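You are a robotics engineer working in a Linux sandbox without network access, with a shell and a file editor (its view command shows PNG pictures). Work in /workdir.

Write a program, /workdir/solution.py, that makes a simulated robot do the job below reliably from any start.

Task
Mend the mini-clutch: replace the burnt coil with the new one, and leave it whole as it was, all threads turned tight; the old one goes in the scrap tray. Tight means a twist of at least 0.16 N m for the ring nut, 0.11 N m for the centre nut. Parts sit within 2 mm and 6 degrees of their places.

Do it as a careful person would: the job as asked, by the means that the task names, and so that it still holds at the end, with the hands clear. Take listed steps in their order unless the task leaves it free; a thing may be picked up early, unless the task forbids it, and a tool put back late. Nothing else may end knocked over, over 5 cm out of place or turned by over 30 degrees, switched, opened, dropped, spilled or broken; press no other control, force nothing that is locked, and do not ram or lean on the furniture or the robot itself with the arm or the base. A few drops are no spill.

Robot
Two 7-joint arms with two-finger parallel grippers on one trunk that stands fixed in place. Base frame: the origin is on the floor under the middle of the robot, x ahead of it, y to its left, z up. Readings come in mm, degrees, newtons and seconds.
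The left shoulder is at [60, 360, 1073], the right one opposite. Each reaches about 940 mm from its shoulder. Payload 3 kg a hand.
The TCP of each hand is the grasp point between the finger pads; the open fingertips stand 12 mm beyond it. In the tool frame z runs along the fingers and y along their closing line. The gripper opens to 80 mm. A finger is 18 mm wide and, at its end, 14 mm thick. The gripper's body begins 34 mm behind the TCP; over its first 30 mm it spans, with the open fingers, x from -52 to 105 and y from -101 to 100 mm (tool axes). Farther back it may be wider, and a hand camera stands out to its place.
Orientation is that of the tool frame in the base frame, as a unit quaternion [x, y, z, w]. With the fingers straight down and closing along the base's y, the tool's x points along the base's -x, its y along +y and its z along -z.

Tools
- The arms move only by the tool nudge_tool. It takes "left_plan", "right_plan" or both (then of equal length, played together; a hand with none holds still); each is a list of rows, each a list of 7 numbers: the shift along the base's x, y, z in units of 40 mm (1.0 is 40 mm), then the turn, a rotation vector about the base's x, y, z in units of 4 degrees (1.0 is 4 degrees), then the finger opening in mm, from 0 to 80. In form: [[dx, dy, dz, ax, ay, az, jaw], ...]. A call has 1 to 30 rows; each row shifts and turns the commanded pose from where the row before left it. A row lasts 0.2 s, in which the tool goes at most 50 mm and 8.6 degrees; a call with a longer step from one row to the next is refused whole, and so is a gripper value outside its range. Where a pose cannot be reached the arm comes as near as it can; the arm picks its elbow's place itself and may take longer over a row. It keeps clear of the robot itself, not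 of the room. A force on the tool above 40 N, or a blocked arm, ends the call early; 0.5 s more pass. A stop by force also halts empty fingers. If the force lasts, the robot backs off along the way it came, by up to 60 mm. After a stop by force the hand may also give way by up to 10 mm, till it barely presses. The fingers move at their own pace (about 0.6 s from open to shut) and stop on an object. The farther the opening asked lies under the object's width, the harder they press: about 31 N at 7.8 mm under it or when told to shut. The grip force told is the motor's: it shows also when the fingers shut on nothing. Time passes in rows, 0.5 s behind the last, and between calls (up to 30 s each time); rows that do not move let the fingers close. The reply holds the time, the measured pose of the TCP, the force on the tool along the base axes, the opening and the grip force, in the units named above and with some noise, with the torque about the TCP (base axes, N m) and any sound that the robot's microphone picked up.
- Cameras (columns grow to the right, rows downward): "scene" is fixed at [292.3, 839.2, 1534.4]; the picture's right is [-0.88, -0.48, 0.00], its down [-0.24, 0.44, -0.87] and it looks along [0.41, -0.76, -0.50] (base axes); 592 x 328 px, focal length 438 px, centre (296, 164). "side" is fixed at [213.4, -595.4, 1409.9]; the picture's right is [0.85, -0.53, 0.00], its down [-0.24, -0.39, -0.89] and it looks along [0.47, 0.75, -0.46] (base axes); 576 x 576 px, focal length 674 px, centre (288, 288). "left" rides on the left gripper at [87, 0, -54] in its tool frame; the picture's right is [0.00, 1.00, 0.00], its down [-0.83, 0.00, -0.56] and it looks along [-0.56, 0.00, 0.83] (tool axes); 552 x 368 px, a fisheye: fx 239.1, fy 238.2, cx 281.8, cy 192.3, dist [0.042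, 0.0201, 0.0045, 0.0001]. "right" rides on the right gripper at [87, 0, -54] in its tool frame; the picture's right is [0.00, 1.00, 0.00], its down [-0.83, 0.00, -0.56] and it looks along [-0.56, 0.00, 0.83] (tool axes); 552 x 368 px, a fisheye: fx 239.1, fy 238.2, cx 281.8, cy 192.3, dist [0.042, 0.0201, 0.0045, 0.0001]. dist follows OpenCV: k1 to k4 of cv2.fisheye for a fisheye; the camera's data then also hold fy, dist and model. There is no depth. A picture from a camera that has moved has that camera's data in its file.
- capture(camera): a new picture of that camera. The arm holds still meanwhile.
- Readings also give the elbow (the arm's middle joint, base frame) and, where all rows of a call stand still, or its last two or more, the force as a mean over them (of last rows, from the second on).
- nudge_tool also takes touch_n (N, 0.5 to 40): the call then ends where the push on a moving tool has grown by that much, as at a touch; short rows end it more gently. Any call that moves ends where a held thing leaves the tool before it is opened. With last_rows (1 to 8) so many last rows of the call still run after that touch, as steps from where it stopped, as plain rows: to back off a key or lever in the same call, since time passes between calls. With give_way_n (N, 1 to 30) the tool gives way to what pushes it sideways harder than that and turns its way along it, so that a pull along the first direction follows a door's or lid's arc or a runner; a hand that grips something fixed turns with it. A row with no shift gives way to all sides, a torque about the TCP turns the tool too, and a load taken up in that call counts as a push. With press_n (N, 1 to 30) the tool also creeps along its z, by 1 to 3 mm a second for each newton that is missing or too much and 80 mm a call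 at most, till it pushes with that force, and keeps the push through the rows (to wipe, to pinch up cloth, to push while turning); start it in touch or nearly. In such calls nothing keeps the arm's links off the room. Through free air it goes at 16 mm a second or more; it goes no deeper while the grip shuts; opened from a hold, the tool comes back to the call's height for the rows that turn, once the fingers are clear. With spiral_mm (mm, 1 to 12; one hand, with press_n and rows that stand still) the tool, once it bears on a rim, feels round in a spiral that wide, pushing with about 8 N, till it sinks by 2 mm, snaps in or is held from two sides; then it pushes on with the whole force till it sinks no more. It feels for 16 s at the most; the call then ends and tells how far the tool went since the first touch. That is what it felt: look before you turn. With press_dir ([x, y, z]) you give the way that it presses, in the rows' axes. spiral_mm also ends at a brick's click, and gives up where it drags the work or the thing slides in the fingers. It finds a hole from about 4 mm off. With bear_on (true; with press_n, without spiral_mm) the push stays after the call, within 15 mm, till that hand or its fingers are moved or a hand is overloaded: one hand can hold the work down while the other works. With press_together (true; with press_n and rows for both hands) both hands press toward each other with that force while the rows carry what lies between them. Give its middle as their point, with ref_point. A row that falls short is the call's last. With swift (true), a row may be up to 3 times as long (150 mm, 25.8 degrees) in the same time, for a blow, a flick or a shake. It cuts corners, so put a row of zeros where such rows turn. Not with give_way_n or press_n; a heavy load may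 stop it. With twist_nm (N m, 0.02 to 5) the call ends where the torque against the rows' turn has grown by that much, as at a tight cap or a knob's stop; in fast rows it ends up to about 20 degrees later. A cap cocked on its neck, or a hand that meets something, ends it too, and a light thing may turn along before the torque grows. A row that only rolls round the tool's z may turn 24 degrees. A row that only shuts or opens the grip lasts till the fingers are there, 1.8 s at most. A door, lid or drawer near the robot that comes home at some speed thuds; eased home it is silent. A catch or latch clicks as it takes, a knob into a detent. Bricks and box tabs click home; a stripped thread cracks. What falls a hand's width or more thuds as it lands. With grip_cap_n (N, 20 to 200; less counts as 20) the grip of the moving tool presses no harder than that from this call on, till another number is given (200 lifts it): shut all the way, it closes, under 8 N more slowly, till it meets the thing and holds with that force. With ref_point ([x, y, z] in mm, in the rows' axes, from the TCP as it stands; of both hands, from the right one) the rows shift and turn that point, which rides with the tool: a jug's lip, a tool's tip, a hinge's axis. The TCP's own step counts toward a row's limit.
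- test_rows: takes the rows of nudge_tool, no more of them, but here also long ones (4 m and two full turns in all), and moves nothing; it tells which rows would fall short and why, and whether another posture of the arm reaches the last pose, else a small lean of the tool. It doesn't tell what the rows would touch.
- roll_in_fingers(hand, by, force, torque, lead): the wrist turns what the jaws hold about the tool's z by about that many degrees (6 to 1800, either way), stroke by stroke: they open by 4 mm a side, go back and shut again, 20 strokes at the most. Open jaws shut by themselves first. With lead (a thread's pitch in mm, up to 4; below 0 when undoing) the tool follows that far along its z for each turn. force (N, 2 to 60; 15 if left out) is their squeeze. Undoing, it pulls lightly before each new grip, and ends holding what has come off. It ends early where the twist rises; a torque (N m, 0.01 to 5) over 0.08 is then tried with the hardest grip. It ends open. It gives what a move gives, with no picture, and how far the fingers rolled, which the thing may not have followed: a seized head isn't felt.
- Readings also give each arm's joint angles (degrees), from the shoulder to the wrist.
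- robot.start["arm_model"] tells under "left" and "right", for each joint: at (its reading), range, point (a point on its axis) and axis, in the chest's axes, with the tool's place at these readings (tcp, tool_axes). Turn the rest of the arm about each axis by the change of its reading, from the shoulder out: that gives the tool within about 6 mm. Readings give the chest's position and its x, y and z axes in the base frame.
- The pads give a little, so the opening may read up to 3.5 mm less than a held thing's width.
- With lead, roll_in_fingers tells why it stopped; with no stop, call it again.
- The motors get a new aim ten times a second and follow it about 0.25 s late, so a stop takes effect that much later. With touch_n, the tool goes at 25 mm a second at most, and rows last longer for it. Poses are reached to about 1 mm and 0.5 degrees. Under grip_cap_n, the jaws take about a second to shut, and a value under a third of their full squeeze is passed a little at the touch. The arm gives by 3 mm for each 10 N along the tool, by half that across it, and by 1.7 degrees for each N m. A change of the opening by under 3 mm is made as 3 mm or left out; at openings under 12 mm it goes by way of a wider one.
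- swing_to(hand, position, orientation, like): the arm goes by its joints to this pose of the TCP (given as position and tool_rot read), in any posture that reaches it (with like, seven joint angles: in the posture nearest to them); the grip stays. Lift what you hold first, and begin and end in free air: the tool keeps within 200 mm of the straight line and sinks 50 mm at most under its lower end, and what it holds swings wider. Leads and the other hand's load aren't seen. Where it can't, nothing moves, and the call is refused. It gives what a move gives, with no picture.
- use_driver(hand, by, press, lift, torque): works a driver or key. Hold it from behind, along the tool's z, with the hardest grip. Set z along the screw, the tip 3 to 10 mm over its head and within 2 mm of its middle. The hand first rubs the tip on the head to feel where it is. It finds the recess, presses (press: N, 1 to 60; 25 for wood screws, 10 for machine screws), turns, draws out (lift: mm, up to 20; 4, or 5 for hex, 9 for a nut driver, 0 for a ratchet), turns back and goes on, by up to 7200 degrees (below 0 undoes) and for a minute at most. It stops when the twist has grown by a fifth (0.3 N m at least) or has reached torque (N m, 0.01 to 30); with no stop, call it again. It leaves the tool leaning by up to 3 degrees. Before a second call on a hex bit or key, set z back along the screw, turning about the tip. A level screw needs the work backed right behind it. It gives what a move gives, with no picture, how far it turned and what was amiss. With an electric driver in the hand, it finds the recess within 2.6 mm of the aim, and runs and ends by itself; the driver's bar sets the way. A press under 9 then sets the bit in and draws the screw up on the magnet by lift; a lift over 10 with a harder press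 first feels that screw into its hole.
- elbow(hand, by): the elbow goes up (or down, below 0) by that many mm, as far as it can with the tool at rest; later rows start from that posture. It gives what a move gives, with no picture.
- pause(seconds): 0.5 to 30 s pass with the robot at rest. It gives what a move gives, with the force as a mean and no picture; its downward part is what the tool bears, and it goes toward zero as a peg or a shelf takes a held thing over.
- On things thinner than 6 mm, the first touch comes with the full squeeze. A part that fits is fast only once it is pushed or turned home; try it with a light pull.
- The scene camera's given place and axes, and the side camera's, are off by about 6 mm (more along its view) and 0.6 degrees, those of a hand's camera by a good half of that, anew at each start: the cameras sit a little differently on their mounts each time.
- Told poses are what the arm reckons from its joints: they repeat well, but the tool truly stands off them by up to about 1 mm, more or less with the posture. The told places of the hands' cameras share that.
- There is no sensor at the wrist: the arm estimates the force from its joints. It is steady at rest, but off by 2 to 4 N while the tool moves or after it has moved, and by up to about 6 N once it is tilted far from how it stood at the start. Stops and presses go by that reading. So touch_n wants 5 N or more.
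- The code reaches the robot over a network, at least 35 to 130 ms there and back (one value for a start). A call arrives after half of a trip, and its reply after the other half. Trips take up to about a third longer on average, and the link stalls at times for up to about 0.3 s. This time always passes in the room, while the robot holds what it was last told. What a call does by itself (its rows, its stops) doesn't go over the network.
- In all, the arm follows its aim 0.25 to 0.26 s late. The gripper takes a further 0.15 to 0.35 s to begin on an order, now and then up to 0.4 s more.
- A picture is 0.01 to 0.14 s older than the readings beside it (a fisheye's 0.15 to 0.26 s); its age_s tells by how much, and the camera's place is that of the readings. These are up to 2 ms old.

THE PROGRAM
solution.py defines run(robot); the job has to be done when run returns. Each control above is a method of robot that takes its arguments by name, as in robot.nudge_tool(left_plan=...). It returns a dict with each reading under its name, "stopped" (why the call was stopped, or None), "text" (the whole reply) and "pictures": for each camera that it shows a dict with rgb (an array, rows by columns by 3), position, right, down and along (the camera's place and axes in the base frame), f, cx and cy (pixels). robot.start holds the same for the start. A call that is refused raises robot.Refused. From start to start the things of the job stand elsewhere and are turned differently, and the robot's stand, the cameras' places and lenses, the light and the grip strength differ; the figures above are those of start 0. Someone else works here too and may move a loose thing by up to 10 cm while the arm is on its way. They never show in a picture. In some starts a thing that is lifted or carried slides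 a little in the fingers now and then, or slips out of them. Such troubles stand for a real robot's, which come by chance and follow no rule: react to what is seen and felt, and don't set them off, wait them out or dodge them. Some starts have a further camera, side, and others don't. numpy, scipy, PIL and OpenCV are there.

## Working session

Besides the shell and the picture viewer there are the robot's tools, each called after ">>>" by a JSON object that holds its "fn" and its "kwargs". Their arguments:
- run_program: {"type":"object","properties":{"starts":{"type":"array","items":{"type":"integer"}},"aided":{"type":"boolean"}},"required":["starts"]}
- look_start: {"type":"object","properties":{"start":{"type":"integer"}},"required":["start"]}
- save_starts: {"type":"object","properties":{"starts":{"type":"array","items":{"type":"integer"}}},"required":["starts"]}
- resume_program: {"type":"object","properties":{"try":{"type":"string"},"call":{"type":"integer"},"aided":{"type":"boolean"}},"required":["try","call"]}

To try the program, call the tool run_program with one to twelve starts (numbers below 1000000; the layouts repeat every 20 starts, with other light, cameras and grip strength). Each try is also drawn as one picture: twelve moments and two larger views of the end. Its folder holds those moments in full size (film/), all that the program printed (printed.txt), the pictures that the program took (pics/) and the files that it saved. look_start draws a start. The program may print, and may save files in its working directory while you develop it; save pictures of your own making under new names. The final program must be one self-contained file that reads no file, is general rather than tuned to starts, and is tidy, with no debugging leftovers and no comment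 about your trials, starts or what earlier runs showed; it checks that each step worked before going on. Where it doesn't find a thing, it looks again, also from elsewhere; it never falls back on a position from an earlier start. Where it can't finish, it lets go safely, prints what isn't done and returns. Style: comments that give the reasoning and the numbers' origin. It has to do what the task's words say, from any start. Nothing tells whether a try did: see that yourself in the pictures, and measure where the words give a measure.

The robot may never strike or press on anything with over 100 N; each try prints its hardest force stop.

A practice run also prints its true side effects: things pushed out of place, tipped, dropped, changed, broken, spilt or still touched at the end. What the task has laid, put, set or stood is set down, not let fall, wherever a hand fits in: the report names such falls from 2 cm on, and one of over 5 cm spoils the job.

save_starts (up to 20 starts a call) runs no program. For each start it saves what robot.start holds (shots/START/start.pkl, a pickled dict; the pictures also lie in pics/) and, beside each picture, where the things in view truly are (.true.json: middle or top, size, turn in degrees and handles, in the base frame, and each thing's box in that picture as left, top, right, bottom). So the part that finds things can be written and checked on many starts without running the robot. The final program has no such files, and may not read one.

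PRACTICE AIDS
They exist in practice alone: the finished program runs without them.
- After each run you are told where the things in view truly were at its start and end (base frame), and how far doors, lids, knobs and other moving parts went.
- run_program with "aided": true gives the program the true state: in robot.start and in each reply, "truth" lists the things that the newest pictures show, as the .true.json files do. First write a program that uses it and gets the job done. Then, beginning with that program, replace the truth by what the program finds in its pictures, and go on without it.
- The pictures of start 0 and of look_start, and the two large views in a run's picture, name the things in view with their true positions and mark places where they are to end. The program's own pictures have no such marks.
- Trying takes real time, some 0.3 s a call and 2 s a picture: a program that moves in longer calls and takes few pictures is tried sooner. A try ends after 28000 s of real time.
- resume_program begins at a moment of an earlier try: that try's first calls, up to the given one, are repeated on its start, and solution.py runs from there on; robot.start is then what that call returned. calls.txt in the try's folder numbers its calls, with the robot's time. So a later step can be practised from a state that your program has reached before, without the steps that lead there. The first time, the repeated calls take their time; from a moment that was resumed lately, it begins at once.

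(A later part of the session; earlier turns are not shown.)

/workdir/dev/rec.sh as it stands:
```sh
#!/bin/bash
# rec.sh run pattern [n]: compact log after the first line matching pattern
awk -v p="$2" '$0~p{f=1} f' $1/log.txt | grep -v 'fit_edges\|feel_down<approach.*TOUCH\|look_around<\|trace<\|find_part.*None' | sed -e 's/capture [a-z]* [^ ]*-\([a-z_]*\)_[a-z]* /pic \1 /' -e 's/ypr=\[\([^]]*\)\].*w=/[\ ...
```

>>> {"fn": "run_program", "kwargs": {"starts": [0,3,12,17,18,21,24,33,42,46,52,53], "aided": true}}

```text
start 0: the program ran to its end; ended at 415 s after 242 calls; force stops 0; side effects: none; picture: runs/046_start0/film.png
truly, at the start (base frame, mm): new coil middle [782.0, -76.0, 852.0], turned -108.0 degrees; six-rib pulley middle [720.0, 140.0, 992.0], turned -90.0 degrees; clutch plate middle [720.0, 140.0, 1013.0], turned -90.0 degrees; dust cap middle [720.0, 140.0, 1036.0], turned -90.0 degrees; burnt coil middle [705.0, 140.0, 982.0], turned -90.0 degrees; scrap top [615.0, -90.0, 844.0], turned -90.0 degrees
truly, at the end (base frame, mm): new coil middle [772.0, -67.0, 852.0], turned -127.0 degrees; six-rib pulley middle [720.0, 140.0, 992.0], turned -90.0 degrees; clutch plate middle [720.0, 140.0, 1013.0], turned -90.0 degrees; centre nut middle [619.0, 198.0, 847.0], turned -173.0 degrees; dust cap middle [583.0, 438.0, 849.0], turned -90.0 degrees; burnt coil middle [705.0, 140.0, 982.0], turned -90.0 degrees; scrap top [615.0, -90.0, 844.0], turned -90.0 degrees; scrap tray middle [615.0, -90.0, 855.0], turned -90.0 degrees; spare ring pliers middle [951.0, -293.0, 845.0], turned 168.0 degrees; spare ring pliers grip middle [958.0, -329.0, 845.0], turned to -0.0 degrees (shut 0.0, open 9.0); two-groove pulley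 middle [1089.0, -240.0, 859.0], turned 0.0 degrees; leaflet middle [929.0, 282.0, 973.0], turned -99.0 degrees
truly, parts that move: spare ring pliers grip turns from 0 (shut) to 9 (open) degrees: -0 at the start, -0 to -0 on the way, -0 at the end
PLAN [('centre nut', False), ('ring nut', True)]
EXPERIMENT let go of the centre nut (off) at 34; trying again
the jaws read 9.3 mm on the centre nut; trying again
the hand does not get to the centre nut; trying again
the centre nut had to be slid into the open; trying again
the hand does not get to the centre nut; trying again
the hand does not get to the centre nut; trying again
the hand does not get to the centre nut; trying again
the hand does not get to the centre nut; trying again
the hand does not get to the centre nut; trying again
the hand does not get to the centre nut; trying again
the hand does not get to the centre nut; trying again
the hand does not get to the centre nut; trying again
Stopped: twelve tries with the centre nut have failed.
Not done: take off the centre nut; take off the clutch plate; take off the gap shim; take off the ring nut; take off the pulley; clear the left hand; find the scrap tray; find the new coil; put the burnt coil in the scrap tray; fit the new coil; clear the right hand; fit the pulley; fit the ring nut; fit the gap shim; fit the clutch plate; fit the centre nut; fit the dust cap; clear the left hand.

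start 3: the program ran to its end; ended at 1007 s after 547 calls; force stops 3, the hardest at 40 N; side effects: cl burnt coil on the floor; cl burnt coil was dropped, not set down; picture: runs/046_start3/film.png
truly, at the start (base frame, mm): new coil middle [767.0, -63.0, 852.0], turned -81.0 degrees; six-rib pulley middle [720.0, 90.0, 992.0], turned -90.0 degrees; clutch plate middle [720.0, 90.0, 1013.0], turned -90.0 degrees; dust cap middle [720.0, 90.0, 1036.0], turned -90.0 degrees; burnt coil middle [705.0, 90.0, 982.0], turned -90.0 degrees; scrap top [615.0, -140.0, 844.0], turned -90.0 degrees; scrap tray middle [615.0, -140.0, 855.0], turned -90.0 degrees
truly, at the end (base frame, mm): new coil middle [767.0, -63.0, 852.0], turned -81.0 degrees; six-rib pulley middle [731.0, 287.0, 856.0], turned -90.0 degrees; gap shim middle [596.0, 155.0, 857.0], turned -122.0 degrees; clutch plate middle [676.0, 397.0, 853.0], turned -90.0 degrees; ring nut middle [631.0, 256.0, 845.0], turned 125.0 degrees; centre nut middle [581.0, 321.0, 845.0], turned -33.0 degrees; dust cap middle [586.0, 392.0, 849.0], turned -90.0 degrees; burnt coil middle [295.0, -1069.0, 12.0], turned 50.0 degrees; scrap top [615.0, -142.0, 844.0], turned -90.0 degrees; leaflet middle [986.0, 71.0, 973.0], turned -79.0 degrees; scrap tray middle [615.0, -142.0, 855.0], turned -90.0 degrees
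truly, parts that move: spare ring pliers grip turns from 0 (shut) to 9 (open) degrees: -0 at the start, -0 to -0 on the way, -0 at the end
PLAN [('burnt coil', False), ('burnt coil', True), ('centre nut', False), ('centre nut', True), ('dust cap', True), ('gap shim', False)]
EXPERIMENT let go of the centre nut (off) at 101; trying again
EXPERIMENT let go of the gap shim (off) at 141; trying again
the gap shim had to be slid into the open; trying again
the gap shim had to be slid into the open; trying again
EXPERIMENT let go of the burnt coil (off) at 130; trying again
the burnt coil is not on the shaft; trying again
the jaws read 29.6 mm on the burnt coil; trying again
the burnt coil is not on the shaft; trying again
the burnt coil is not on the shaft; trying again
the jaws read 29.6 mm on the burnt coil; trying again
the burnt coil is not on the shaft; trying again
the burnt coil is not on the shaft; trying again
the burnt coil is not on the shaft; trying again
the jaws read 29.6 mm on the burnt coil; trying again
the burnt coil is not on the shaft; trying again
the burnt coil is not on the shaft; trying again
Stopped: twelve tries with the burnt coil have failed.
Not done: put the burnt coil in the scrap tray; fit the new coil; clear the right hand; fit the pulley; fit the ring nut; fit the gap shim; fit the clutch plate; fit the centre nut; fit the dust cap; clear the left hand.

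start 12: the program ran to its end; ended at 1126 s after 586 calls; force stops 0; side effects: cl scrap was pushed out of place; picture: runs/046_start12/film.png
truly, at the start (base frame, mm): new coil middle [764.0, -109.0, 852.0], turned -103.0 degrees; six-rib pulley middle [720.0, 90.0, 992.0], turned -90.0 degrees; clutch plate middle [720.0, 90.0, 1013.0], turned -90.0 degrees; dust cap middle [720.0, 90.0, 1036.0], turned -90.0 degrees; burnt coil middle [705.0, 90.0, 982.0], turned -90.0 degrees; scrap top [615.0, -140.0, 844.0], turned -90.0 degrees
truly, at the end (base frame, mm): new coil middle [706.0, 90.0, 982.0], turned -90.0 degrees; six-rib pulley middle [720.0, 90.0, 992.0], turned -90.0 degrees; clutch plate middle [720.0, 90.0, 1013.0], turned -91.0 degrees; dust cap middle [720.0, 90.0, 1036.0], turned -94.0 degrees; burnt coil middle [602.0, -274.0, 856.0], turned 101.0 degrees; scrap top [601.0, -270.0, 844.0], turned -117.0 degrees; scrap tray middle [601.0, -270.0, 855.0], turned -117.0 degrees
truly, parts that move: spare ring pliers grip turns from 0 (shut) to 9 (open) degrees: -0 at the start, -0 to -0 on the way, -0 at the end
PLAN [('burnt coil', False), ('dust cap', True), ('ring nut', True)]
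EXPERIMENT let go of the burnt coil (off) at 129; trying again
the burnt coil does not go down; trying again
EXPERIMENT let go of the ring nut (fit) at 61; trying again
EXPERIMENT let go of the dust cap (fit) at 98; trying again
The clutch is whole again with the new coil, and the burnt one is in the tray.

start 17: the program ran to its end; ended at 567 s after 354 calls; force stops 0; side effects: none; picture: runs/046_start17/film.png
truly, at the start (base frame, mm): new coil middle [766.0, -151.0, 852.0], turned -91.0 degrees; six-rib pulley middle [720.0, 90.0, 992.0], turned -90.0 degrees; clutch plate middle [720.0, 90.0, 1013.0], turned -90.0 degrees; dust cap middle [720.0, 90.0, 1036.0], turned -90.0 degrees; burnt coil middle [705.0, 90.0, 982.0], turned -90.0 degrees; scrap top [615.0, -140.0, 844.0], turned -90.0 degrees
truly, at the end (base frame, mm): new coil middle [766.0, -151.0, 852.0], turned -91.0 degrees; six-rib pulley middle [720.0, 90.0, 992.0], turned -90.0 degrees; clutch plate middle [720.0, 90.0, 1013.0], turned -90.0 degrees; dust cap middle [588.0, 393.0, 849.0], turned -90.0 degrees; burnt coil middle [705.0, 90.0, 982.0], turned -90.0 degrees; scrap top [615.0, -140.0, 844.0], turned -90.0 degrees; leaflet middle [940.0, 135.0, 973.0], turned -77.0 degrees; scrap tray middle [615.0, -140.0, 855.0], turned -90.0 degrees
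truly, parts that move: spare ring pliers grip turns from 0 (shut) to 9 (open) degrees: -0 at the start, -0 to -0 on the way, -0 at the end
PLAN [('centre nut', False), ('dust cap', True), ('gap shim', False), ('ring nut', True)]
EXPERIMENT let go of the centre nut (off) at 101; trying again
the centre nut is not where it was; trying again
the jaws read 7.2 mm on the centre nut; trying again
the jaws read 7.2 mm on the centre nut; trying again
the jaws read 7.2 mm on the centre nut; trying again
the jaws read 7.2 mm on the centre nut; trying again
the jaws read 7.2 mm on the centre nut; trying again
the jaws read 7.2 mm on the centre nut; trying again
the jaws read 7.2 mm on the centre nut; trying again
the jaws read 7.2 mm on the centre nut; trying again
the jaws read 7.2 mm on the centre nut; trying again
the jaws read 7.2 mm on the centre nut; trying again
Stopped: twelve tries with the centre nut have failed.
Not done: take off the centre nut; take off the clutch plate; take off the gap shim; take off the ring nut; take off the pulley; clear the left hand; find the scrap tray; find the new coil; put the burnt coil in the scrap tray; fit the new coil; clear the right hand; fit the pulley; fit the ring nut; fit the gap shim; fit the clutch plate; fit the centre nut; fit the dust cap; clear the left hand.

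start 18: the program ran to its end; ended at 550 s after 269 calls; force stops 1, the hardest at 40 N; side effects: none; picture: runs/046_start18/film.png
truly, at the start (base frame, mm): new coil middle [783.0, 33.0, 852.0], turned -84.0 degrees; six-rib pulley middle [720.0, 190.0, 992.0], turned -90.0 degrees; clutch plate middle [720.0, 190.0, 1013.0], turned -90.0 degrees; dust cap middle [720.0, 190.0, 1036.0], turned -90.0 degrees; burnt coil middle [705.0, 190.0, 982.0], turned -90.0 degrees; scrap top [615.0, -40.0, 844.0], turned -90.0 degrees
truly, at the end (base frame, mm): new coil middle [783.0, 33.0, 852.0], turned -84.0 degrees; six-rib pulley middle [720.0, 190.0, 992.0], turned -90.0 degrees; gap shim middle [619.0, 243.0, 844.0], turned -84.0 degrees; clutch plate middle [675.0, 499.0, 853.0], turned -90.0 degrees; ring nut middle [720.0, 190.0, 1013.0], turned -90.0 degrees; centre nut middle [581.0, 419.0, 845.0], turned 120.0 degrees; dust cap middle [586.0, 489.0, 849.0], turned -90.0 degrees; burnt coil middle [705.0, 190.0, 982.0], turned -90.0 degrees; scrap top [615.0, -40.0, 844.0], turned -90.0 degrees; scrap tray middle [615.0, -40.0, 855.0], turned -90.0 degrees; leaflet middle [1000.0, 115.0, 973.0], turned -86.0 degrees
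truly, parts that move: spare ring pliers grip turns from 0 (shut) to 9 (open) degrees: -0 at the start, -0 to -0 on the way, -0 at the end
PLAN [('gap shim', False), ('ring nut', False)]
EXPERIMENT let go of the gap shim (off) at 141; trying again
the gap shim had to be slid into the open; trying again
the hand does not get to the gap shim; trying again
the hand does not get to the gap shim; trying again
the hand does not get to the gap shim; trying again
the hand does not get to the gap shim; trying again
the hand does not get to the gap shim; trying again
the hand does not get to the gap shim; trying again
the hand does not get to the gap shim; trying again
the hand does not get to the gap shim; trying again
the hand does not get to the gap shim; trying again
the hand does not get to the gap shim; trying again
Stopped: twelve tries with the gap shim have failed.
Not done: take off the gap shim; take off the ring nut; take off the pulley; clear the left hand; find the scrap tray; find the new coil; put the burnt coil in the scrap tray; fit the new coil; clear the right hand; fit the pulley; fit the ring nut; fit the gap shim; fit the clutch plate; fit the centre nut; fit the dust cap; clear the left hand.

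start 21: the program ran to its end; ended at 1070 s after 558 calls; force stops 0; side effects: cl scrap was pushed out of place; picture: runs/046_start21/film.png
truly, at the start (base frame, mm): new coil middle [791.0, -103.0, 852.0], turned -96.0 degrees; six-rib pulley middle [720.0, 90.0, 992.0], turned -90.0 degrees; clutch plate middle [720.0, 90.0, 1013.0], turned -90.0 degrees; dust cap middle [720.0, 90.0, 1036.0], turned -90.0 degrees; burnt coil middle [705.0, 90.0, 982.0], turned -90.0 degrees; scrap top [615.0, -140.0, 844.0], turned -90.0 degrees
truly, at the end (base frame, mm): new coil middle [706.0, 90.0, 982.0], turned -90.0 degrees; six-rib pulley middle [720.0, 90.0, 992.0], turned -90.0 degrees; clutch plate middle [720.0, 90.0, 1013.0], turned -91.0 degrees; dust cap middle [720.0, 90.0, 1036.0], turned -90.0 degrees; burnt coil middle [573.0, -225.0, 856.0], turned 59.0 degrees; scrap top [589.0, -249.0, 844.0], turned -91.0 degrees; scrap tray middle [589.0, -249.0, 855.0], turned -91.0 degrees
truly, parts that move: spare ring pliers grip turns from 0 (shut) to 9 (open) degrees: -0 at the start, -0 to -0 on the way, -0 at the end
PLAN [('burnt coil', False), ('gap shim', True)]
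EXPERIMENT let go of the burnt coil (off) at 130; trying again
the burnt coil does not go down; trying again
EXPERIMENT let go of the gap shim (fit) at 28; trying again
The clutch is whole again with the new coil, and the burnt one is in the tray.

start 24: the program ran to its end; ended at 963 s after 505 calls; force stops 0; side effects: cl scrap was pushed out of place; cl burnt coil was dropped, not set down; picture: runs/046_start24/film.png
truly, at the start (base frame, mm): new coil middle [770.0, -92.0, 852.0], turned -101.0 degrees; six-rib pulley middle [720.0, 90.0, 992.0], turned -90.0 degrees; clutch plate middle [720.0, 90.0, 1013.0], turned -90.0 degrees; dust cap middle [720.0, 90.0, 1036.0], turned -90.0 degrees; burnt coil middle [705.0, 90.0, 982.0], turned -90.0 degrees; scrap top [615.0, -140.0, 844.0], turned -90.0 degrees
truly, at the end (base frame, mm): new coil middle [770.0, -92.0, 852.0], turned -101.0 degrees; six-rib pulley middle [733.0, 290.0, 856.0], turned -90.0 degrees; gap shim middle [595.0, 154.0, 857.0], turned -123.0 degrees; clutch plate middle [677.0, 400.0, 853.0], turned -89.0 degrees; ring nut middle [633.0, 256.0, 845.0], turned 127.0 degrees; centre nut middle [579.0, 320.0, 845.0], turned 120.0 degrees; dust cap middle [583.0, 389.0, 849.0], turned -90.0 degrees; burnt coil middle [638.0, -68.0, 865.0], turned 30.0 degrees; scrap top [588.0, -183.0, 844.0], turned -88.0 degrees; scrap tray middle [588.0, -183.0, 855.0], turned -88.0 degrees; leaflet middle [991.0, 35.0, 973.0], turned -80.0 degrees
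truly, parts that move: spare ring pliers grip turns from 0 (shut) to 9 (open) degrees: -0 at the start, -0 to -0 on the way, -0 at the end
PLAN [('burnt coil', False), ('gap shim', False), ('gap shim', True)]
EXPERIMENT let go of the gap shim (off) at 113; trying again
the gap shim had to be slid into the open; trying again
the hand has no room at the gap shim; trying again
the gap shim had to be slid into the open; trying again
the gap shim had to be slid into the open; trying again
EXPERIMENT let go of the burnt coil (off) at 129; trying again
the burnt coil had to be slid into the open; trying again
the burnt coil had to be slid into the open; trying again
the fingers do not go round the burnt coil; trying again
the fingers do not go round the burnt coil; trying again
the burnt coil is not where it was; trying again
the fingers do not go round the burnt coil; trying again
the fingers do not go round the burnt coil; trying again
the fingers do not go round the burnt coil; trying again
the fingers do not go round the burnt coil; trying again
the fingers do not go round the burnt coil; trying again
the fingers do not go round the burnt coil; trying again
Stopped: twelve tries with the burnt coil have failed.
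Not done: put the burnt coil in the scrap tray; fit the new coil; clear the right hand; fit the pulley; fit the ring nut; fit the gap shim; fit the clutch plate; fit the centre nut; fit the dust cap; clear the left hand.

start 33: the program ran to its end; ended at 887 s after 502 calls; force stops 0; side effects: none; picture: runs/046_start33/film.png
truly, at the start (base frame, mm): new coil middle [765.0, -143.0, 852.0], turned -87.0 degrees; six-rib pulley middle [720.0, 90.0, 992.0], turned -90.0 degrees; clutch plate middle [720.0, 90.0, 1013.0], turned -90.0 degrees; dust cap middle [720.0, 90.0, 1036.0], turned -90.0 degrees; burnt coil middle [705.0, 90.0, 982.0], turned -90.0 degrees; scrap top [615.0, -140.0, 844.0], turned -90.0 degrees
truly, at the end (base frame, mm): new coil middle [765.0, -143.0, 852.0], turned -87.0 degrees; six-rib pulley middle [720.0, 90.0, 992.0], turned -90.0 degrees; gap shim middle [689.0, 102.0, 1010.0], turned -139.0 degrees; clutch plate middle [678.0, 399.0, 853.0], turned -90.0 degrees; ring nut middle [720.0, 90.0, 1013.0], turned -90.0 degrees; centre nut middle [578.0, 319.0, 845.0], turned 120.0 degrees; dust cap middle [583.0, 390.0, 849.0], turned -60.0 degrees; burnt coil middle [705.0, 90.0, 982.0], turned -90.0 degrees; scrap top [615.0, -140.0, 844.0], turned -90.0 degrees; leaflet middle [967.0, 148.0, 973.0], turned -100.0 degrees; scrap tray middle [615.0, -140.0, 855.0], turned -90.0 degrees
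truly, parts that move: spare ring pliers grip turns from 0 (shut) to 9 (open) degrees: -0 at the start, -0 to -0 on the way, -0 at the end
PLAN [('centre nut', False), ('dust cap', False), ('gap shim', False)]
EXPERIMENT let go of the dust cap (off) at 132; trying again
EXPERIMENT let go of the centre nut (off) at 135; trying again
EXPERIMENT let go of the gap shim (off) at 85; trying again
the jaws read 16.8 mm on the gap shim; trying again
the jaws read 16.8 mm on the gap shim; trying again
the jaws read 16.8 mm on the gap shim; trying again
the jaws read 16.8 mm on the gap shim; trying again
the jaws read 16.8 mm on the gap shim; trying again
the jaws read 16.8 mm on the gap shim; trying again
the jaws read 16.8 mm on the gap shim; trying again
the jaws read 16.8 mm on the gap shim; trying again
the jaws read 16.8 mm on the gap shim; trying again
the jaws read 16.8 mm on the gap shim; trying again
the jaws read 16.8 mm on the gap shim; trying again
Stopped: twelve tries with the gap shim have failed.
Not done: take off the gap shim; take off the ring nut; take off the pulley; clear the left hand; find the scrap tray; find the new coil; put the burnt coil in the scrap tray; fit the new coil; clear the right hand; fit the pulley; fit the ring nut; fit the gap shim; fit the clutch plate; fit the centre nut; fit the dust cap; clear the left hand.

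start 42: the program ran to its end; ended at 1244 s after 619 calls; force stops 0; side effects: none; picture: runs/046_start42/film.png
truly, at the start (base frame, mm): new coil middle [783.0, -143.0, 852.0], turned -87.0 degrees; six-rib pulley middle [720.0, 90.0, 992.0], turned -90.0 degrees; clutch plate middle [720.0, 90.0, 1013.0], turned -90.0 degrees; dust cap middle [720.0, 90.0, 1036.0], turned -90.0 degrees; burnt coil middle [705.0, 90.0, 982.0], turned -90.0 degrees; scrap top [615.0, -140.0, 844.0], turned -90.0 degrees
truly, at the end (base frame, mm): new coil middle [706.0, 90.0, 982.0], turned -91.0 degrees; six-rib pulley middle [720.0, 90.0, 992.0], turned -91.0 degrees; clutch plate middle [720.0, 90.0, 1013.0], turned -91.0 degrees; dust cap middle [720.0, 90.0, 1036.0], turned 146.0 degrees; burnt coil middle [619.0, -141.0, 856.0], turned -100.0 degrees; scrap top [615.0, -140.0, 844.0], turned -90.0 degrees; scrap tray middle [615.0, -140.0, 855.0], turned -90.0 degrees
truly, parts that move: spare ring pliers grip turns from 0 (shut) to 9 (open) degrees: -0 at the start, -0 to -0 on the way, -0 at the end
PLAN [('burnt coil', True), ('dust cap', False), ('dust cap', True)]
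EXPERIMENT let go of the dust cap (off) at 98; trying again
the dust cap had tumbled; trying again
the dust cap had tumbled; trying again
EXPERIMENT let go of the dust cap (fit) at 131; trying again
The clutch is whole again with the new coil, and the burnt one is in the tray.

start 46: the program ran to its end; ended at 872 s after 457 calls; force stops 0; side effects: cl burnt coil was dropped, not set down; picture: runs/046_start46/film.png
truly, at the start (base frame, mm): new coil middle [758.0, -65.0, 852.0], turned -91.0 degrees; six-rib pulley middle [720.0, 90.0, 992.0], turned -90.0 degrees; clutch plate middle [720.0, 90.0, 1013.0], turned -90.0 degrees; dust cap middle [720.0, 90.0, 1036.0], turned -90.0 degrees; burnt coil middle [705.0, 90.0, 982.0], turned -90.0 degrees; scrap top [615.0, -140.0, 844.0], turned -90.0 degrees; scrap tray middle [615.0, -140.0, 855.0], turned -90.0 degrees
truly, at the end (base frame, mm): new coil middle [758.0, -66.0, 852.0], turned -86.0 degrees; six-rib pulley middle [732.0, 289.0, 856.0], turned -90.0 degrees; gap shim middle [595.0, 155.0, 857.0], turned -89.0 degrees; clutch plate middle [676.0, 400.0, 853.0], turned -90.0 degrees; ring nut middle [631.0, 254.0, 845.0], turned -120.0 degrees; centre nut middle [581.0, 319.0, 845.0], turned 120.0 degrees; dust cap middle [586.0, 390.0, 849.0], turned -90.0 degrees; burnt coil middle [676.0, -46.0, 869.0], turned -50.0 degrees; scrap top [609.0, -158.0, 844.0], turned -94.0 degrees; scrap tray middle [609.0, -158.0, 855.0], turned -94.0 degrees; leaflet middle [1000.0, 20.0, 973.0], turned -97.0 degrees
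truly, parts that move: spare ring pliers grip turns from 0 (shut) to 9 (open) degrees: -0 at the start, -0 to -0 on the way, -0 at the end
PLAN [('burnt coil', False), ('centre nut', True), ('ring nut', False)]
EXPERIMENT let go of the ring nut (off) at 31; trying again
EXPERIMENT let go of the burnt coil (off) at 130; trying again
the burnt coil had to be slid into the open; trying again
the burnt coil is not where it was; trying again
the burnt coil had to be slid into the open; trying again
the burnt coil is not where it was; trying again
the burnt coil had to be slid into the open; trying again
the burnt coil is not where it was; trying again
the burnt coil had to be slid into the open; trying again
the burnt coil is not where it was; trying again
the burnt coil had to be slid into the open; trying again
the fingers do not go round the burnt coil; trying again
the burnt coil had to be slid into the open; trying again
Stopped: twelve tries with the burnt coil have failed.
Not done: put the burnt coil in the scrap tray; fit the new coil; clear the right hand; fit the pulley; fit the ring nut; fit the gap shim; fit the clutch plate; fit the centre nut; fit the dust cap; clear the left hand.

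start 52: the program ran to its end; ended at 388 s after 224 calls; force stops 0; side effects: none; picture: runs/046_start52/film.png
truly, at the start (base frame, mm): new coil middle [764.0, -109.0, 852.0], turned -103.0 degrees; six-rib pulley middle [720.0, 90.0, 992.0], turned -90.0 degrees; clutch plate middle [720.0, 90.0, 1013.0], turned -90.0 degrees; dust cap middle [720.0, 90.0, 1036.0], turned -90.0 degrees; burnt coil middle [705.0, 90.0, 982.0], turned -90.0 degrees; scrap top [615.0, -140.0, 844.0], turned -90.0 degrees
truly, at the end (base frame, mm): new coil middle [764.0, -109.0, 852.0], turned -103.0 degrees; six-rib pulley middle [720.0, 90.0, 992.0], turned -90.0 degrees; gap shim middle [635.0, 103.0, 841.0], turned 114.0 degrees; clutch plate middle [680.0, 395.0, 853.0], turned -91.0 degrees; ring nut middle [720.0, 90.0, 1013.0], turned -90.0 degrees; centre nut middle [579.0, 321.0, 845.0], turned 120.0 degrees; dust cap middle [584.0, 391.0, 849.0], turned -90.0 degrees; burnt coil middle [705.0, 90.0, 982.0], turned -90.0 degrees; scrap top [615.0, -140.0, 844.0], turned -90.0 degrees; scrap tray middle [615.0, -140.0, 855.0], turned -90.0 degrees; leaflet middle [981.0, 20.0, 973.0], turned -82.0 degrees
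truly, parts that move: spare ring pliers grip turns from 0 (shut) to 9 (open) degrees: -0 at the start, -0 to -0 on the way, -0 at the end
PLAN [('burnt coil', True), ('gap shim', False), ('gap shim', True), ('ring nut', True)]
EXPERIMENT let go of the gap shim (off) at 28; trying again
the hand has no room at the gap shim; trying again
the hand has no room at the gap shim; trying again
the hand has no room at the gap shim; trying again
the hand has no room at the gap shim; trying again
the hand has no room at the gap shim; trying again
the hand has no room at the gap shim; trying again
the hand has no room at the gap shim; trying again
the hand has no room at the gap shim; trying again
the hand has no room at the gap shim; trying again
the hand has no room at the gap shim; trying again
the hand has no room at the gap shim; trying again
Stopped: twelve tries with the gap shim have failed.
Not done: take off the gap shim; take off the ring nut; take off the pulley; clear the left hand; find the scrap tray; find the new coil; put the burnt coil in the scrap tray; fit the new coil; clear the right hand; fit the pulley; fit the ring nut; fit the gap shim; fit the clutch plate; fit the centre nut; fit the dust cap; clear the left hand.

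start 53: the program ran to its end; ended at 1108 s after 561 calls; force stops 0; side effects: none; picture: runs/046_start53/film.png
truly, at the start (base frame, mm): new coil middle [765.0, -143.0, 852.0], turned -87.0 degrees; six-rib pulley middle [720.0, 90.0, 992.0], turned -90.0 degrees; clutch plate middle [720.0, 90.0, 1013.0], turned -90.0 degrees; dust cap middle [720.0, 90.0, 1036.0], turned -90.0 degrees; burnt coil middle [705.0, 90.0, 982.0], turned -90.0 degrees; scrap top [615.0, -140.0, 844.0], turned -90.0 degrees
truly, at the end (base frame, mm): new coil middle [706.0, 90.0, 982.0], turned -89.0 degrees; six-rib pulley middle [720.0, 90.0, 992.0], turned -89.0 degrees; clutch plate middle [720.0, 90.0, 1013.0], turned -90.0 degrees; dust cap middle [720.0, 90.0, 1036.0], turned -90.0 degrees; burnt coil middle [619.0, -141.0, 856.0], turned -100.0 degrees; scrap top [615.0, -140.0, 844.0], turned -90.0 degrees; scrap tray middle [615.0, -140.0, 855.0], turned -90.0 degrees
truly, parts that move: spare ring pliers grip turns from 0 (shut) to 9 (open) degrees: -0 at the start, -0 to -0 on the way, -0 at the end
PLAN [('centre nut', False), ('centre nut', True)]
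EXPERIMENT let go of the centre nut (off) at 134; trying again
EXPERIMENT let go of the centre nut (fit) at 67; trying again
The clutch is whole again with the new coil, and the burnt one is in the tray.
```

```bash
cd /workdir && dev/rec.sh runs/046_start12 'EXPERIMENT let go of the burnt' 62 | cut -c1-150
```

```text
## EXPERIMENT let go of the burnt coil (off) at 129; trying again
259 pic look_around [('burnt coil', [564.0, 38.0, 852.0], 105.0, 0)]
 >> find_part burnt coil [557.6 32.05]
261 pic look_around [('burnt coil', [564.0, 38.0, 852.0], 105.0, 0)]
 >> find_part burnt coil [551.35 33.7 ]
 >> plug_heading -3.0
 >> search burnt coil [551.35 33.7 ]
262 approach<pick_from_table burntcoil r jaw=80 p=[545.8, 31.0, 1102.2] [-155.1 32.3 0.1] w=80.1 
263 feel_down<approach burntcoil r jaw=80 {'touch_n': 8} p=[546.2, 31.5, 955.5] [-155.1 32.3 0.1] w=80.1 
264 feel_down<approach burntcoil r jaw=80 {'touch_n': 8} p=[545.6, 31.2, 901.7] [-155.1 32.3 0.1] w=80.1 
 >> approach burnt coil yaw 205
265 look_closely<pick_from_table burntcoil r jaw=80 p=[545.7, 31.2, 906.5] [-155.1 32.3 0.1] w=80.1 
266 pic look_closely [('burnt coil', [564.0, 38.0, 852.0], 105.0, 0)]
 >> find_part burnt coil [550.4 34. ]
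 >> plug_heading 2.0
267 look_closely<pick_from_table burntcoil r jaw=80 p=[544.8, 31.6, 906.7] [-155.1 32.3 0.1] w=80.1 
268 pic look_closely [('burnt coil', [564.0, 38.0, 852.0], 105.0, 0)]
 >> find_part burnt coil [550.4 34.1]
 >> plug_heading 16.799999999999958
269 settle<grasp burntcoil r jaw=80 p=[544.6, 31.1, 884.2] [-155.1 32.3 0.1] w=80.1 
270 settle<grasp burntcoil r jaw=80 p=[544.6, 31.1, 884.3] [-155.1 32.3 0.1] w=80.1 
271 feel_down<grasp burntcoil r jaw=80 {'touch_n': 7} p=[544.8, 31.8, 860.4] [-155.1 32.3 0.1] w=80.1 
272 shut<clasp burntcoil r jaw=0 {'grip_cap_n': 200} p=[544.1, 31.2, 861.2] [-155.1 32.3 0.1] w=72.3 
 >> grasp burnt coil ahead -6.94 w 72.3
273 pick_from_table<burntcoil r jaw=0 p=[544.4, 30.9, 911.5] [-155.2 31.9 0.1] w=72.3 
274 arrive<set_down burntcoil r jaw=0 p=[589.4, -145.9, 911.3] [-160.1 32. -0.3] w=72.3 
275 settle<lower burntcoil r jaw=0 p=[589.7, -145.8, 906.4] [-160. 32. -0.2] w=72.3 
276 settle<lower burntcoil r jaw=0 p=[590.5, -145.8, 903.7] [-160. 32. -0.2] w=72.3 
277 settle<lower burntcoil r jaw=0 p=[589.8, -145.5, 902.6] [-160. 32. -0.2] w=72.3 
278 settle<lower burntcoil r jaw=0 p=[590.7, -145.6, 903.6] [-160. 32. -0.2] w=72.3 
279 settle<lower burntcoil r jaw=0 p=[589.8, -146.0, 902.7] [-160. 32. -0.2] w=72.3 
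280 feel_down<lower burntcoil r jaw=0 {'touch_n': 9} p=[589.9, -146.1, 890.8] [-159.9 32. 0.4] w=72.3 TOUCH 
281 feel_down<lower burntcoil r jaw=0 {'touch_n': 9} p=[589.8, -146.0, 891.1] [-160.4 32.1 -0.5] w=72.3 TOUCH 
282 lower<set_down burntcoil r jaw=0 p=[589.6, -146.3, 895.8] [-159.9 32. 0.5] w=72.3 
284 pic look_around [('burnt coil', [629.0, -183.0, 1092.0], 100.0, 2)]
 >> find_tray None
286 pic look_around [('burnt coil', [630.0, -273.0, 1092.0], 100.0, 2)]
 >> find_tray None
288 pic look_around [('burnt coil', [559.0, -182.0, 1092.0], 100.0, 2)]
 >> find_tray [ 607.14 -272.99]
## the burnt coil does not go down; trying again
289 arrive<set_down burntcoil r jaw=0 p=[582.4, -280.3, 910.8] [-160. 31.9 -0. ] w=72.3 
290 settle<lower burntcoil r jaw=0 p=[581.4, -279.0, 905.8] [-159.9 31.9 0. ] w=72.3 
291 settle<lower burntcoil r jaw=0 p=[582.4, -279.8, 903.8] [-159.9 31.9 0. ] w=72.3 
292 settle<lower burntcoil r jaw=0 p=[582.2, -278.6, 903.1] [-159.9 31.9 0. ] w=72.3 
293 settle<lower burntcoil r jaw=0 p=[581.8, -279.4, 903.4] [-159.8 32.1 0. ] w=72.3 
294 feel_down<lower burntcoil r jaw=0 {'touch_n': 9} p=[581.9, -279.6, 865.1] [-160. 32.1 -0.3] w=72.3 TOUCH 
295 feel_down<lower burntcoil r jaw=0 {'touch_n': 9} p=[582.4, -279.5, 865.3] [-159.8 31.8 0.1] w=72.3 TOUCH 
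 >> lower burnt coil above 0.5
296 release<set_down burntcoil r jaw=80 p=[583.1, -279.5, 865.7] [-160. 31.8 -0. ] w=79.8 
297 set_down<scrap burntcoil r jaw=80 p=[581.5, -280.4, 910.1] [-159.9 31.8 0.3] w=80.1 
299 pic look_around [('burnt coil', [602.0, -274.0, 856.0], 101.0, 0)]
 >> find_tray [ 601.24 -268.65]
 >> CARRY new coil
300 approach<pick_from_table newcoil r jaw=80 p=[772.0, -112.8, 1102.2] [-164.5 32.1 0.8] w=80.1 
301 feel_down<approach newcoil r jaw=80 {'touch_n': 8} p=[772.2, -112.6, 955.3] [-164.5 32.1 0.8] w=80.1 
302 feel_down<approach newcoil r jaw=80 {'touch_n': 8} p=[772.1, -112.4, 901.4] [-164.5 32.1 0.8] w=80.1 
 >> approach new coil yaw 195
303 look_closely<pick_from_table newcoil r jaw=80 p=[772.3, -112.8, 907.3] [-164.5 32.1 0.8] w=80.1 
304 pic look_closely [('new coil', [764.0, -109.0, 852.0], -103.0, 0)]
 >> find_part new coil [ 778.95 -112.4 ]
 >> plug_heading 166.19999999999996
```

```bash
cd /workdir && dev/rec.sh runs/046_start0 'EXPERIMENT let go of the centre' 200 | grep -v 'find_part\|settle<' | cut -c1-160 | sed -n '1,48p'; grep 'feel_down<approach' runs/046_start0/log.txt | sed -n '9,16p' | cut -c1-220
```

```text
## EXPERIMENT let go of the centre nut (off) at 34; trying again
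122 pic look_around [('centre nut', [619.0, 196.0, 848.0], 167.0, 101)]
124 pic look_around [('centre nut', [619.0, 196.0, 848.0], 167.0, 101)]
 >> search centre nut [618.8 195.95]
125 approach<stand_up centrenut l jaw=26 p=[570.3, 145.7, 1101.9] [-135.4 15.1 -0.3] w=26.1 
126 feel_down<approach centrenut l jaw=26 {'touch_n': 8} p=[570.6, 145.7, 955.1] [-135.3 15.1 -0.2] w=26.1 
127 feel_down<approach centrenut l jaw=26 {'touch_n': 8} p=[570.4, 145.8, 930.9] [-135.3 15.1 -0.2] w=26.1 
 >> approach centre nut yaw -135
128 feel_down<stand_up centrenut l jaw=26 {'touch_n': 8} p=[570.5, 145.5, 890.4] [-135.3 15.1 -0.2] w=26.1 
129 stand_up<trace centrenut l jaw=26 p=[570.4, 145.6, 890.5] [-135.3 15.1 -0.2] w=26.1 
130 pic stand_up [('centre nut', [619.0, 196.0, 848.0], 167.0, 101)]
 >> posture [610.97 201.13] [] False
131 approach<pick_from_table centrenut l jaw=26 p=[610.1, 202.0, 1102.7] [-15.1 0. 0. ] w=26.1 
132 feel_down<approach centrenut l jaw=26 {'touch_n': 8} p=[610.3, 201.7, 955.1] [-15.1 0. 0. ] w=26.1 
133 feel_down<approach centrenut l jaw=26 {'touch_n': 8} p=[610.2, 201.5, 896.5] [-15.1 0. 0. ] w=26.1 
 >> approach centre nut yaw -15
134 look_closely<pick_from_table centrenut l jaw=26 p=[611.3, 201.3, 892.9] [-15.1 0. 0. ] w=26.1 
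135 pic look_closely [('centre nut', [619.0, 196.0, 848.0], 167.0, 101)]
136 look_closely<pick_from_table centrenut l jaw=26 p=[615.1, 198.6, 892.9] [-15.1 0. 0. ] w=26.1 
137 pic look_closely [('centre nut', [619.0, 196.0, 848.0], 167.0, 101)]
138 look_closely<pick_from_table centrenut l jaw=26 p=[601.0, 201.9, 892.8] [-15.1 0. 0. ] w=26.1 
139 pic look_closely [('centre nut', [619.0, 196.0, 848.0], 167.0, 101)]
140 look_closely<pick_from_table centrenut l jaw=26 p=[615.0, 199.3, 892.7] [-15.1 0. 0. ] w=26.1 
141 pic look_closely [('centre nut', [619.0, 196.0, 848.0], 167.0, 101)]
147 feel_down<grasp centrenut l jaw=26 {'touch_n': 7} p=[615.7, 199.6, 856.5] [-15.1 0. 0. ] w=26.1 
148 shut<clasp centrenut l jaw=0 {'grip_cap_n': 30} p=[616.5, 199.1, 856.3] [-14.9 -0.2 0. ] w=23.2 
149 clasp<grasp centrenut l jaw=26 p=[616.4, 199.3, 856.4] [-15.1 0. 0.1] w=26.1 
150 shut<clasp centrenut l jaw=0 {'grip_cap_n': 30} p=[615.0, 199.4, 856.4] [-14.9 -0.1 0.1] w=25.8 
151 clasp<grasp centrenut l jaw=26 p=[614.8, 199.5, 856.4] [-14.9 -0.1 0. ] w=26.4 
152 shut<clasp centrenut l jaw=0 {'grip_cap_n': 30} p=[614.8, 197.7, 860.1] [-15.4 -0.1 0. ] w=9.3 
153 clasp<grasp centrenut l jaw=26 p=[614.8, 197.7, 860.1] [-15.4 -0.1 0. ] w=26.1 
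## the jaws read 9.3 mm on the centre nut; trying again
156 pic look_around [('centre nut', [619.0, 198.0, 847.0], -173.0, 104)]
158 pic look_around [('centre nut', [619.0, 198.0, 847.0], -173.0, 104)]
160 pic look_around [('centre nut', [619.0, 198.0, 847.0], -173.0, 104)]
 >> search centre nut [751.2 -69.4]
161 approach<stand_up centrenut l jaw=26 p=[673.9, -30.4, 1101.6] [-51.8 10.2 -0.1] w=26.1 ['left hand out of reach, approached as far as the arm can: row 16 (r
162 feel_down<approach centrenut l jaw=26 {'touch_n': 8} p=[674.9, -34.9, 1093.2] [-51.7 10.2 0. ] w=26.1 ['left hand out of reach, approached as far as the arm
163 feel_down<approach centrenut l jaw=26 {'touch_n': 8} p=[676.5, -38.3, 1084.4] [-51.7 10.1 0.1] w=26.1 ['left hand out of reach, approached as far as the arm
## the hand does not get to the centre nut; trying again
166 pic look_around [('centre nut', [619.0, 198.0, 847.0], -173.0, 104)]
168 pic look_around [('centre nut', [619.0, 198.0, 847.0], -173.0, 104)]
 >> search centre nut [745.15 -65.9 ]
169 approach<drag centrenut l jaw=0 p=[744.8, -65.4, 1103.1] [ -0.3 -27.1 -0.4] w=0.0 
170 feel_down<approach centrenut l jaw=0 {'touch_n': 8} p=[745.7, -65.4, 952.6] [ -0.3 -27.1 -0.4] w=0.0 
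171 feel_down<approach centrenut l jaw=0 {'touch_n': 8} p=[745.3, -65.3, 903.1] [ -0.3 -27.1 -0.4] w=0.0 
 >> approach centre nut yaw 0
172 feel_down<drag centrenut l jaw=0 {'touch_n': 6} p=[744.8, -65.4, 874.4] [ -0.2 -27. -0.3] w=0.0 TOUCH 
183 t=359.4 feel_down<approach centrenut l n=30 d=[ -13.9  -81.3 -122.6] jaw=26 {'touch_n': 8} p=[724.3, -74.3, 979.0] ypr=[36.4  1.8 -0.5] F=[-0.9, -1.4, -0.1] T=0.13 w=26.1 g=0.0  
184 t=363.1 feel_down<approach centrenut l n=12 d=[ -5.6 -32.5 -49. ] jaw=26 {'touch_n': 8} p=[719.7, -91.4, 948.8] ypr=[36.4  2.  -0.4] F=[-1.5, -0.4, 0.6] T=0.12 w=26.1 g=0.0  ['left hand out of reach, approached as fa
191 t=368.9 feel_down<approach centrenut l n=30 d=[120.6 -88.4 -11.4] jaw=26 {'touch_n': 8} p=[719.5, -91.5, 948.7] ypr=[36.4  2.  -0.4] F=[-0.8, 0.3, 0.5] T=0.1 w=26.1 g=0.1  ['left hand out of reach, approached as far 
192 t=369.8 feel_down<approach centrenut l n=18 d=[ 72.3 -53.   -6.8] jaw=26 {'touch_n': 8} p=[719.5, -91.5, 948.7] ypr=[36.4  2.  -0.4] F=[-0.8, 0.4, 0.4] T=0.1 w=26.1 g=0.1  ['left hand out of reach, approached as far 
199 t=376.2 feel_down<approach centrenut l n=30 d=[  89.5 -114.4  -24.8] jaw=0 {'touch_n': 8} p=[719.3, -91.1, 949.6] ypr=[36.4  1.8 -0.1] F=[-2.5, -2.0, -0.3] T=0.06 w=0.0 g=24.3  ['left hand out of reach, approached as
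200 t=377.0 feel_down<approach centrenut l n=23 d=[ 68.6 -87.7 -19.1] jaw=0 {'touch_n': 8} p=[719.3, -91.1, 949.5] ypr=[36.4  1.8 -0.1] F=[-2.6, -2.2, -0.2] T=0.06 w=0.0 g=24.9  ['left hand out of reach, approached as fa
207 t=383.1 feel_down<approach centrenut l n=30 d=[118.8 -89.9 -12.3] jaw=26 {'touch_n': 8} p=[719.4, -91.7, 949.4] ypr=[36.4  1.7 -0.2] F=[-0.3, -0.7, -0.7] T=0.06 w=26.1 g=0.1  ['left hand out of reach, approached as f
208 t=383.9 feel_down<approach centrenut l n=16 d=[ 63.4 -48.   -6.6] jaw=26 {'touch_n': 8} p=[719.4, -91.7, 949.4] ypr=[36.4  1.7 -0.2] F=[-0.3, -0.7, -0.7] T=0.05 w=26.1 g=0.1  ['left hand out of reach, approached as f
```

```bash
cd /workdir && dev/rec.sh runs/046_start18 'EXPERIMENT let go of the gap' 200 | grep -v 'find_part\|settle<' | cut -c1-160 | sed -n '1,26p'; grep 'feel_down<approach' runs/046_start18/log.txt | sed -n '4,9p' | cut -c1-220; dev/rec.sh runs/046_start17 'EXPERIMENT let go of the centre' 22 | cut -c1-150
```

```text
## EXPERIMENT let go of the gap shim (off) at 141; trying again
166 pic look_around [('gap shim', [622.0, 241.0, 844.0], -86.0, 10)]
168 pic look_around [('gap shim', [622.0, 241.0, 844.0], -86.0, 10)]
 >> search gap shim [620.9 239.7]
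169 approach<drag gapshim l jaw=0 p=[620.9, 239.8, 1101.8] [-30.1 -26.9 -0.1] w=0.0 
170 feel_down<approach gapshim l jaw=0 {'touch_n': 8} p=[620.7, 239.9, 954.9] [-30.1 -26.9 -0.1] w=0.0 
171 feel_down<approach gapshim l jaw=0 {'touch_n': 8} p=[620.7, 239.9, 896.8] [-30.1 -26.9 -0.1] w=0.0 
 >> approach gap shim yaw -30
172 feel_down<drag gapshim l jaw=0 {'touch_n': 6} p=[620.8, 239.7, 859.4] [-30.1 -26.9 -0.1] w=0.0 TOUCH 
173 feel_down<drag gapshim l jaw=0 {'touch_n': 6} p=[620.8, 239.7, 859.4] [-30.1 -26.9 -0.1] w=0.0 TOUCH 
174 drag<trace gapshim l jaw=0 p=[620.8, 239.8, 859.0] [-29.9 -27.2 0.2] w=0.0 
175 drag<trace gapshim l jaw=0 {'touch_n': 20} p=[614.0, 243.1, 860.5] [-30.1 -27.7 0.4] w=0.0 
176 drag<trace gapshim l jaw=0 p=[610.2, 243.9, 884.0] [-29.9 -27.1 0. ] w=0.0 
## the gap shim had to be slid into the open; trying again
179 pic look_around [('gap shim', [619.0, 243.0, 844.0], -84.0, 11)]
181 pic look_around [('gap shim', [619.0, 243.0, 844.0], -84.0, 11)]
 >> search gap shim [617.7 241.5]
182 approach<pick_from_table gapshim l jaw=48 p=[618.2, 241.5, 1102.6] [-45. 0. 0.1] w=48.1 
183 feel_down<approach gapshim l jaw=48 {'touch_n': 8} p=[618.4, 241.3, 955.8] [-44.9 0. 0.1] w=48.1 
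## the hand does not get to the gap shim; trying again
188 pic look_around [('gap shim', [619.0, 243.0, 844.0], -84.0, 11)]
190 pic look_around [('gap shim', [619.0, 243.0, 844.0], -84.0, 11)]
 >> search gap shim [617.5 241.95]
191 approach<pick_from_table gapshim l jaw=48 p=[618.3, 242.2, 1102.2] [-44.9 0.2 -0.1] w=48.1 
192 feel_down<approach gapshim l jaw=48 {'touch_n': 8} p=[618.6, 242.4, 954.8] [-44.8 0.2 -0.1] w=48.1 
## the hand does not get to the gap shim; trying again
184 t=370.5 feel_down<approach gapshim l n=13 d=[ -0.2   0.  -63.8] jaw=48 {'touch_n': 8} p=[618.6, 241.6, 924.3] ypr=[-44.9  -0.4   0.3] F=[0.2, -1.8, -0.8] T=0.15 w=48.1 g=0.1 TOUCH ['stops so far: 1, the hardest at 40
185 t=371.8 feel_down<approach gapshim l n=8 d=[ -0.9  -0.1 -32.7] jaw=48 {'touch_n': 8} p=[618.1, 241.6, 924.5] ypr=[-45.   -0.   -0.1] F=[-1.7, -0.3, 2.6] T=-0.07 w=48.1 g=0.0 TOUCH ['stops so far: 1, the hardest at 40
192 t=387.6 feel_down<approach gapshim l n=30 d=[  -0.6   -0.2 -146.9] jaw=48 {'touch_n': 8} p=[618.6, 242.4, 954.8] ypr=[-44.8   0.2  -0.1] F=[-0.8, -2.4, -0.6] T=0.28 w=48.1 g=0.1  ['stops so far: 1, the hardest at 40 
193 t=389.9 feel_down<approach gapshim l n=13 d=[ -0.2  -0.1 -63.7] jaw=48 {'touch_n': 8} p=[618.2, 242.4, 924.5] ypr=[-44.8  -0.3  -0. ] F=[-2.2, -1.8, -0.5] T=0.08 w=48.1 g=0.1 TOUCH ['stops so far: 1, the hardest at 4
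194 t=390.9 feel_down<approach gapshim l n=7 d=[ -0.7  -0.5 -32.9] jaw=48 {'touch_n': 8} p=[618.5, 242.2, 924.8] ypr=[-44.8   0.1  -0.1] F=[-1.0, -0.8, 0.5] T=0.0 w=48.1 g=0.0 TOUCH ['stops so far: 1, the hardest at 40 N
201 t=406.6 feel_down<approach gapshim l n=30 d=[   0.3   -0.  -146.7] jaw=48 {'touch_n': 8} p=[616.9, 242.2, 955.1] ypr=[-45.2   0.2   0.2] F=[-0.6, -0.4, -0.5] T=0.23 w=48.1 g=0.0  ['stops so far: 1, the hardest at 40 
## EXPERIMENT let go of the centre nut (off) at 101; trying again
118 pic look_around [('centre nut', [707.0, 111.0, 1031.0], 142.0, 0)]
 >> find_part centre nut [610.85 471.5 ]
120 pic look_around [('centre nut', [707.0, 111.0, 1031.0], 142.0, 0)]
122 pic look_around [('centre nut', [707.0, 111.0, 1031.0], 142.0, 0)]
 >> find_part centre nut [776.2 -5. ]
124 pic look_around [('centre nut', [707.0, 111.0, 1031.0], 142.0, 0)]
 >> find_part centre nut [883.25 -2.4 ]
126 pic look_around [('centre nut', [707.0, 111.0, 1031.0], 142.0, 0)]
 >> find_part centre nut [619.6 471.9]
 >> search centre nut [619.6 471.9]
127 approach<stand_up centrenut l jaw=26 p=[654.9, 411.2, 1104.0] [-60.3 15.4 0.1] w=26.4 
128 feel_down<approach centrenut l jaw=26 {'touch_n': 8} p=[654.6, 411.6, 956.7] [-60.3 15.4 0.1] w=26.4 
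129 feel_down<approach centrenut l jaw=26 {'touch_n': 8} p=[654.4, 411.7, 932.0] [-60.3 15.3 0. ] w=26.4 
 >> approach centre nut yaw -60
130 feel_down<stand_up centrenut l jaw=26 {'touch_n': 8} p=[655.2, 411.4, 891.2] [-60.3 15.3 0. ] w=26.4 
131 stand_up<trace centrenut l jaw=26 p=[655.3, 411.3, 891.5] [-60.3 15.4 0.1] w=26.4 
132 pic stand_up []
 >> posture [619.6 484.15] [] False
133 approach<pick_from_table centrenut l jaw=26 p=[619.0, 484.4, 1103.9] [30. 0.2 0.1] w=26.4 
134 feel_down<approach centrenut l jaw=26 {'touch_n': 8} p=[618.9, 484.4, 957.0] [29.9 0.2 0.1] w=26.4 
135 feel_down<approach centrenut l jaw=26 {'touch_n': 8} p=[618.8, 484.6, 898.3] [29.9 0.2 0.1] w=26.4 
```

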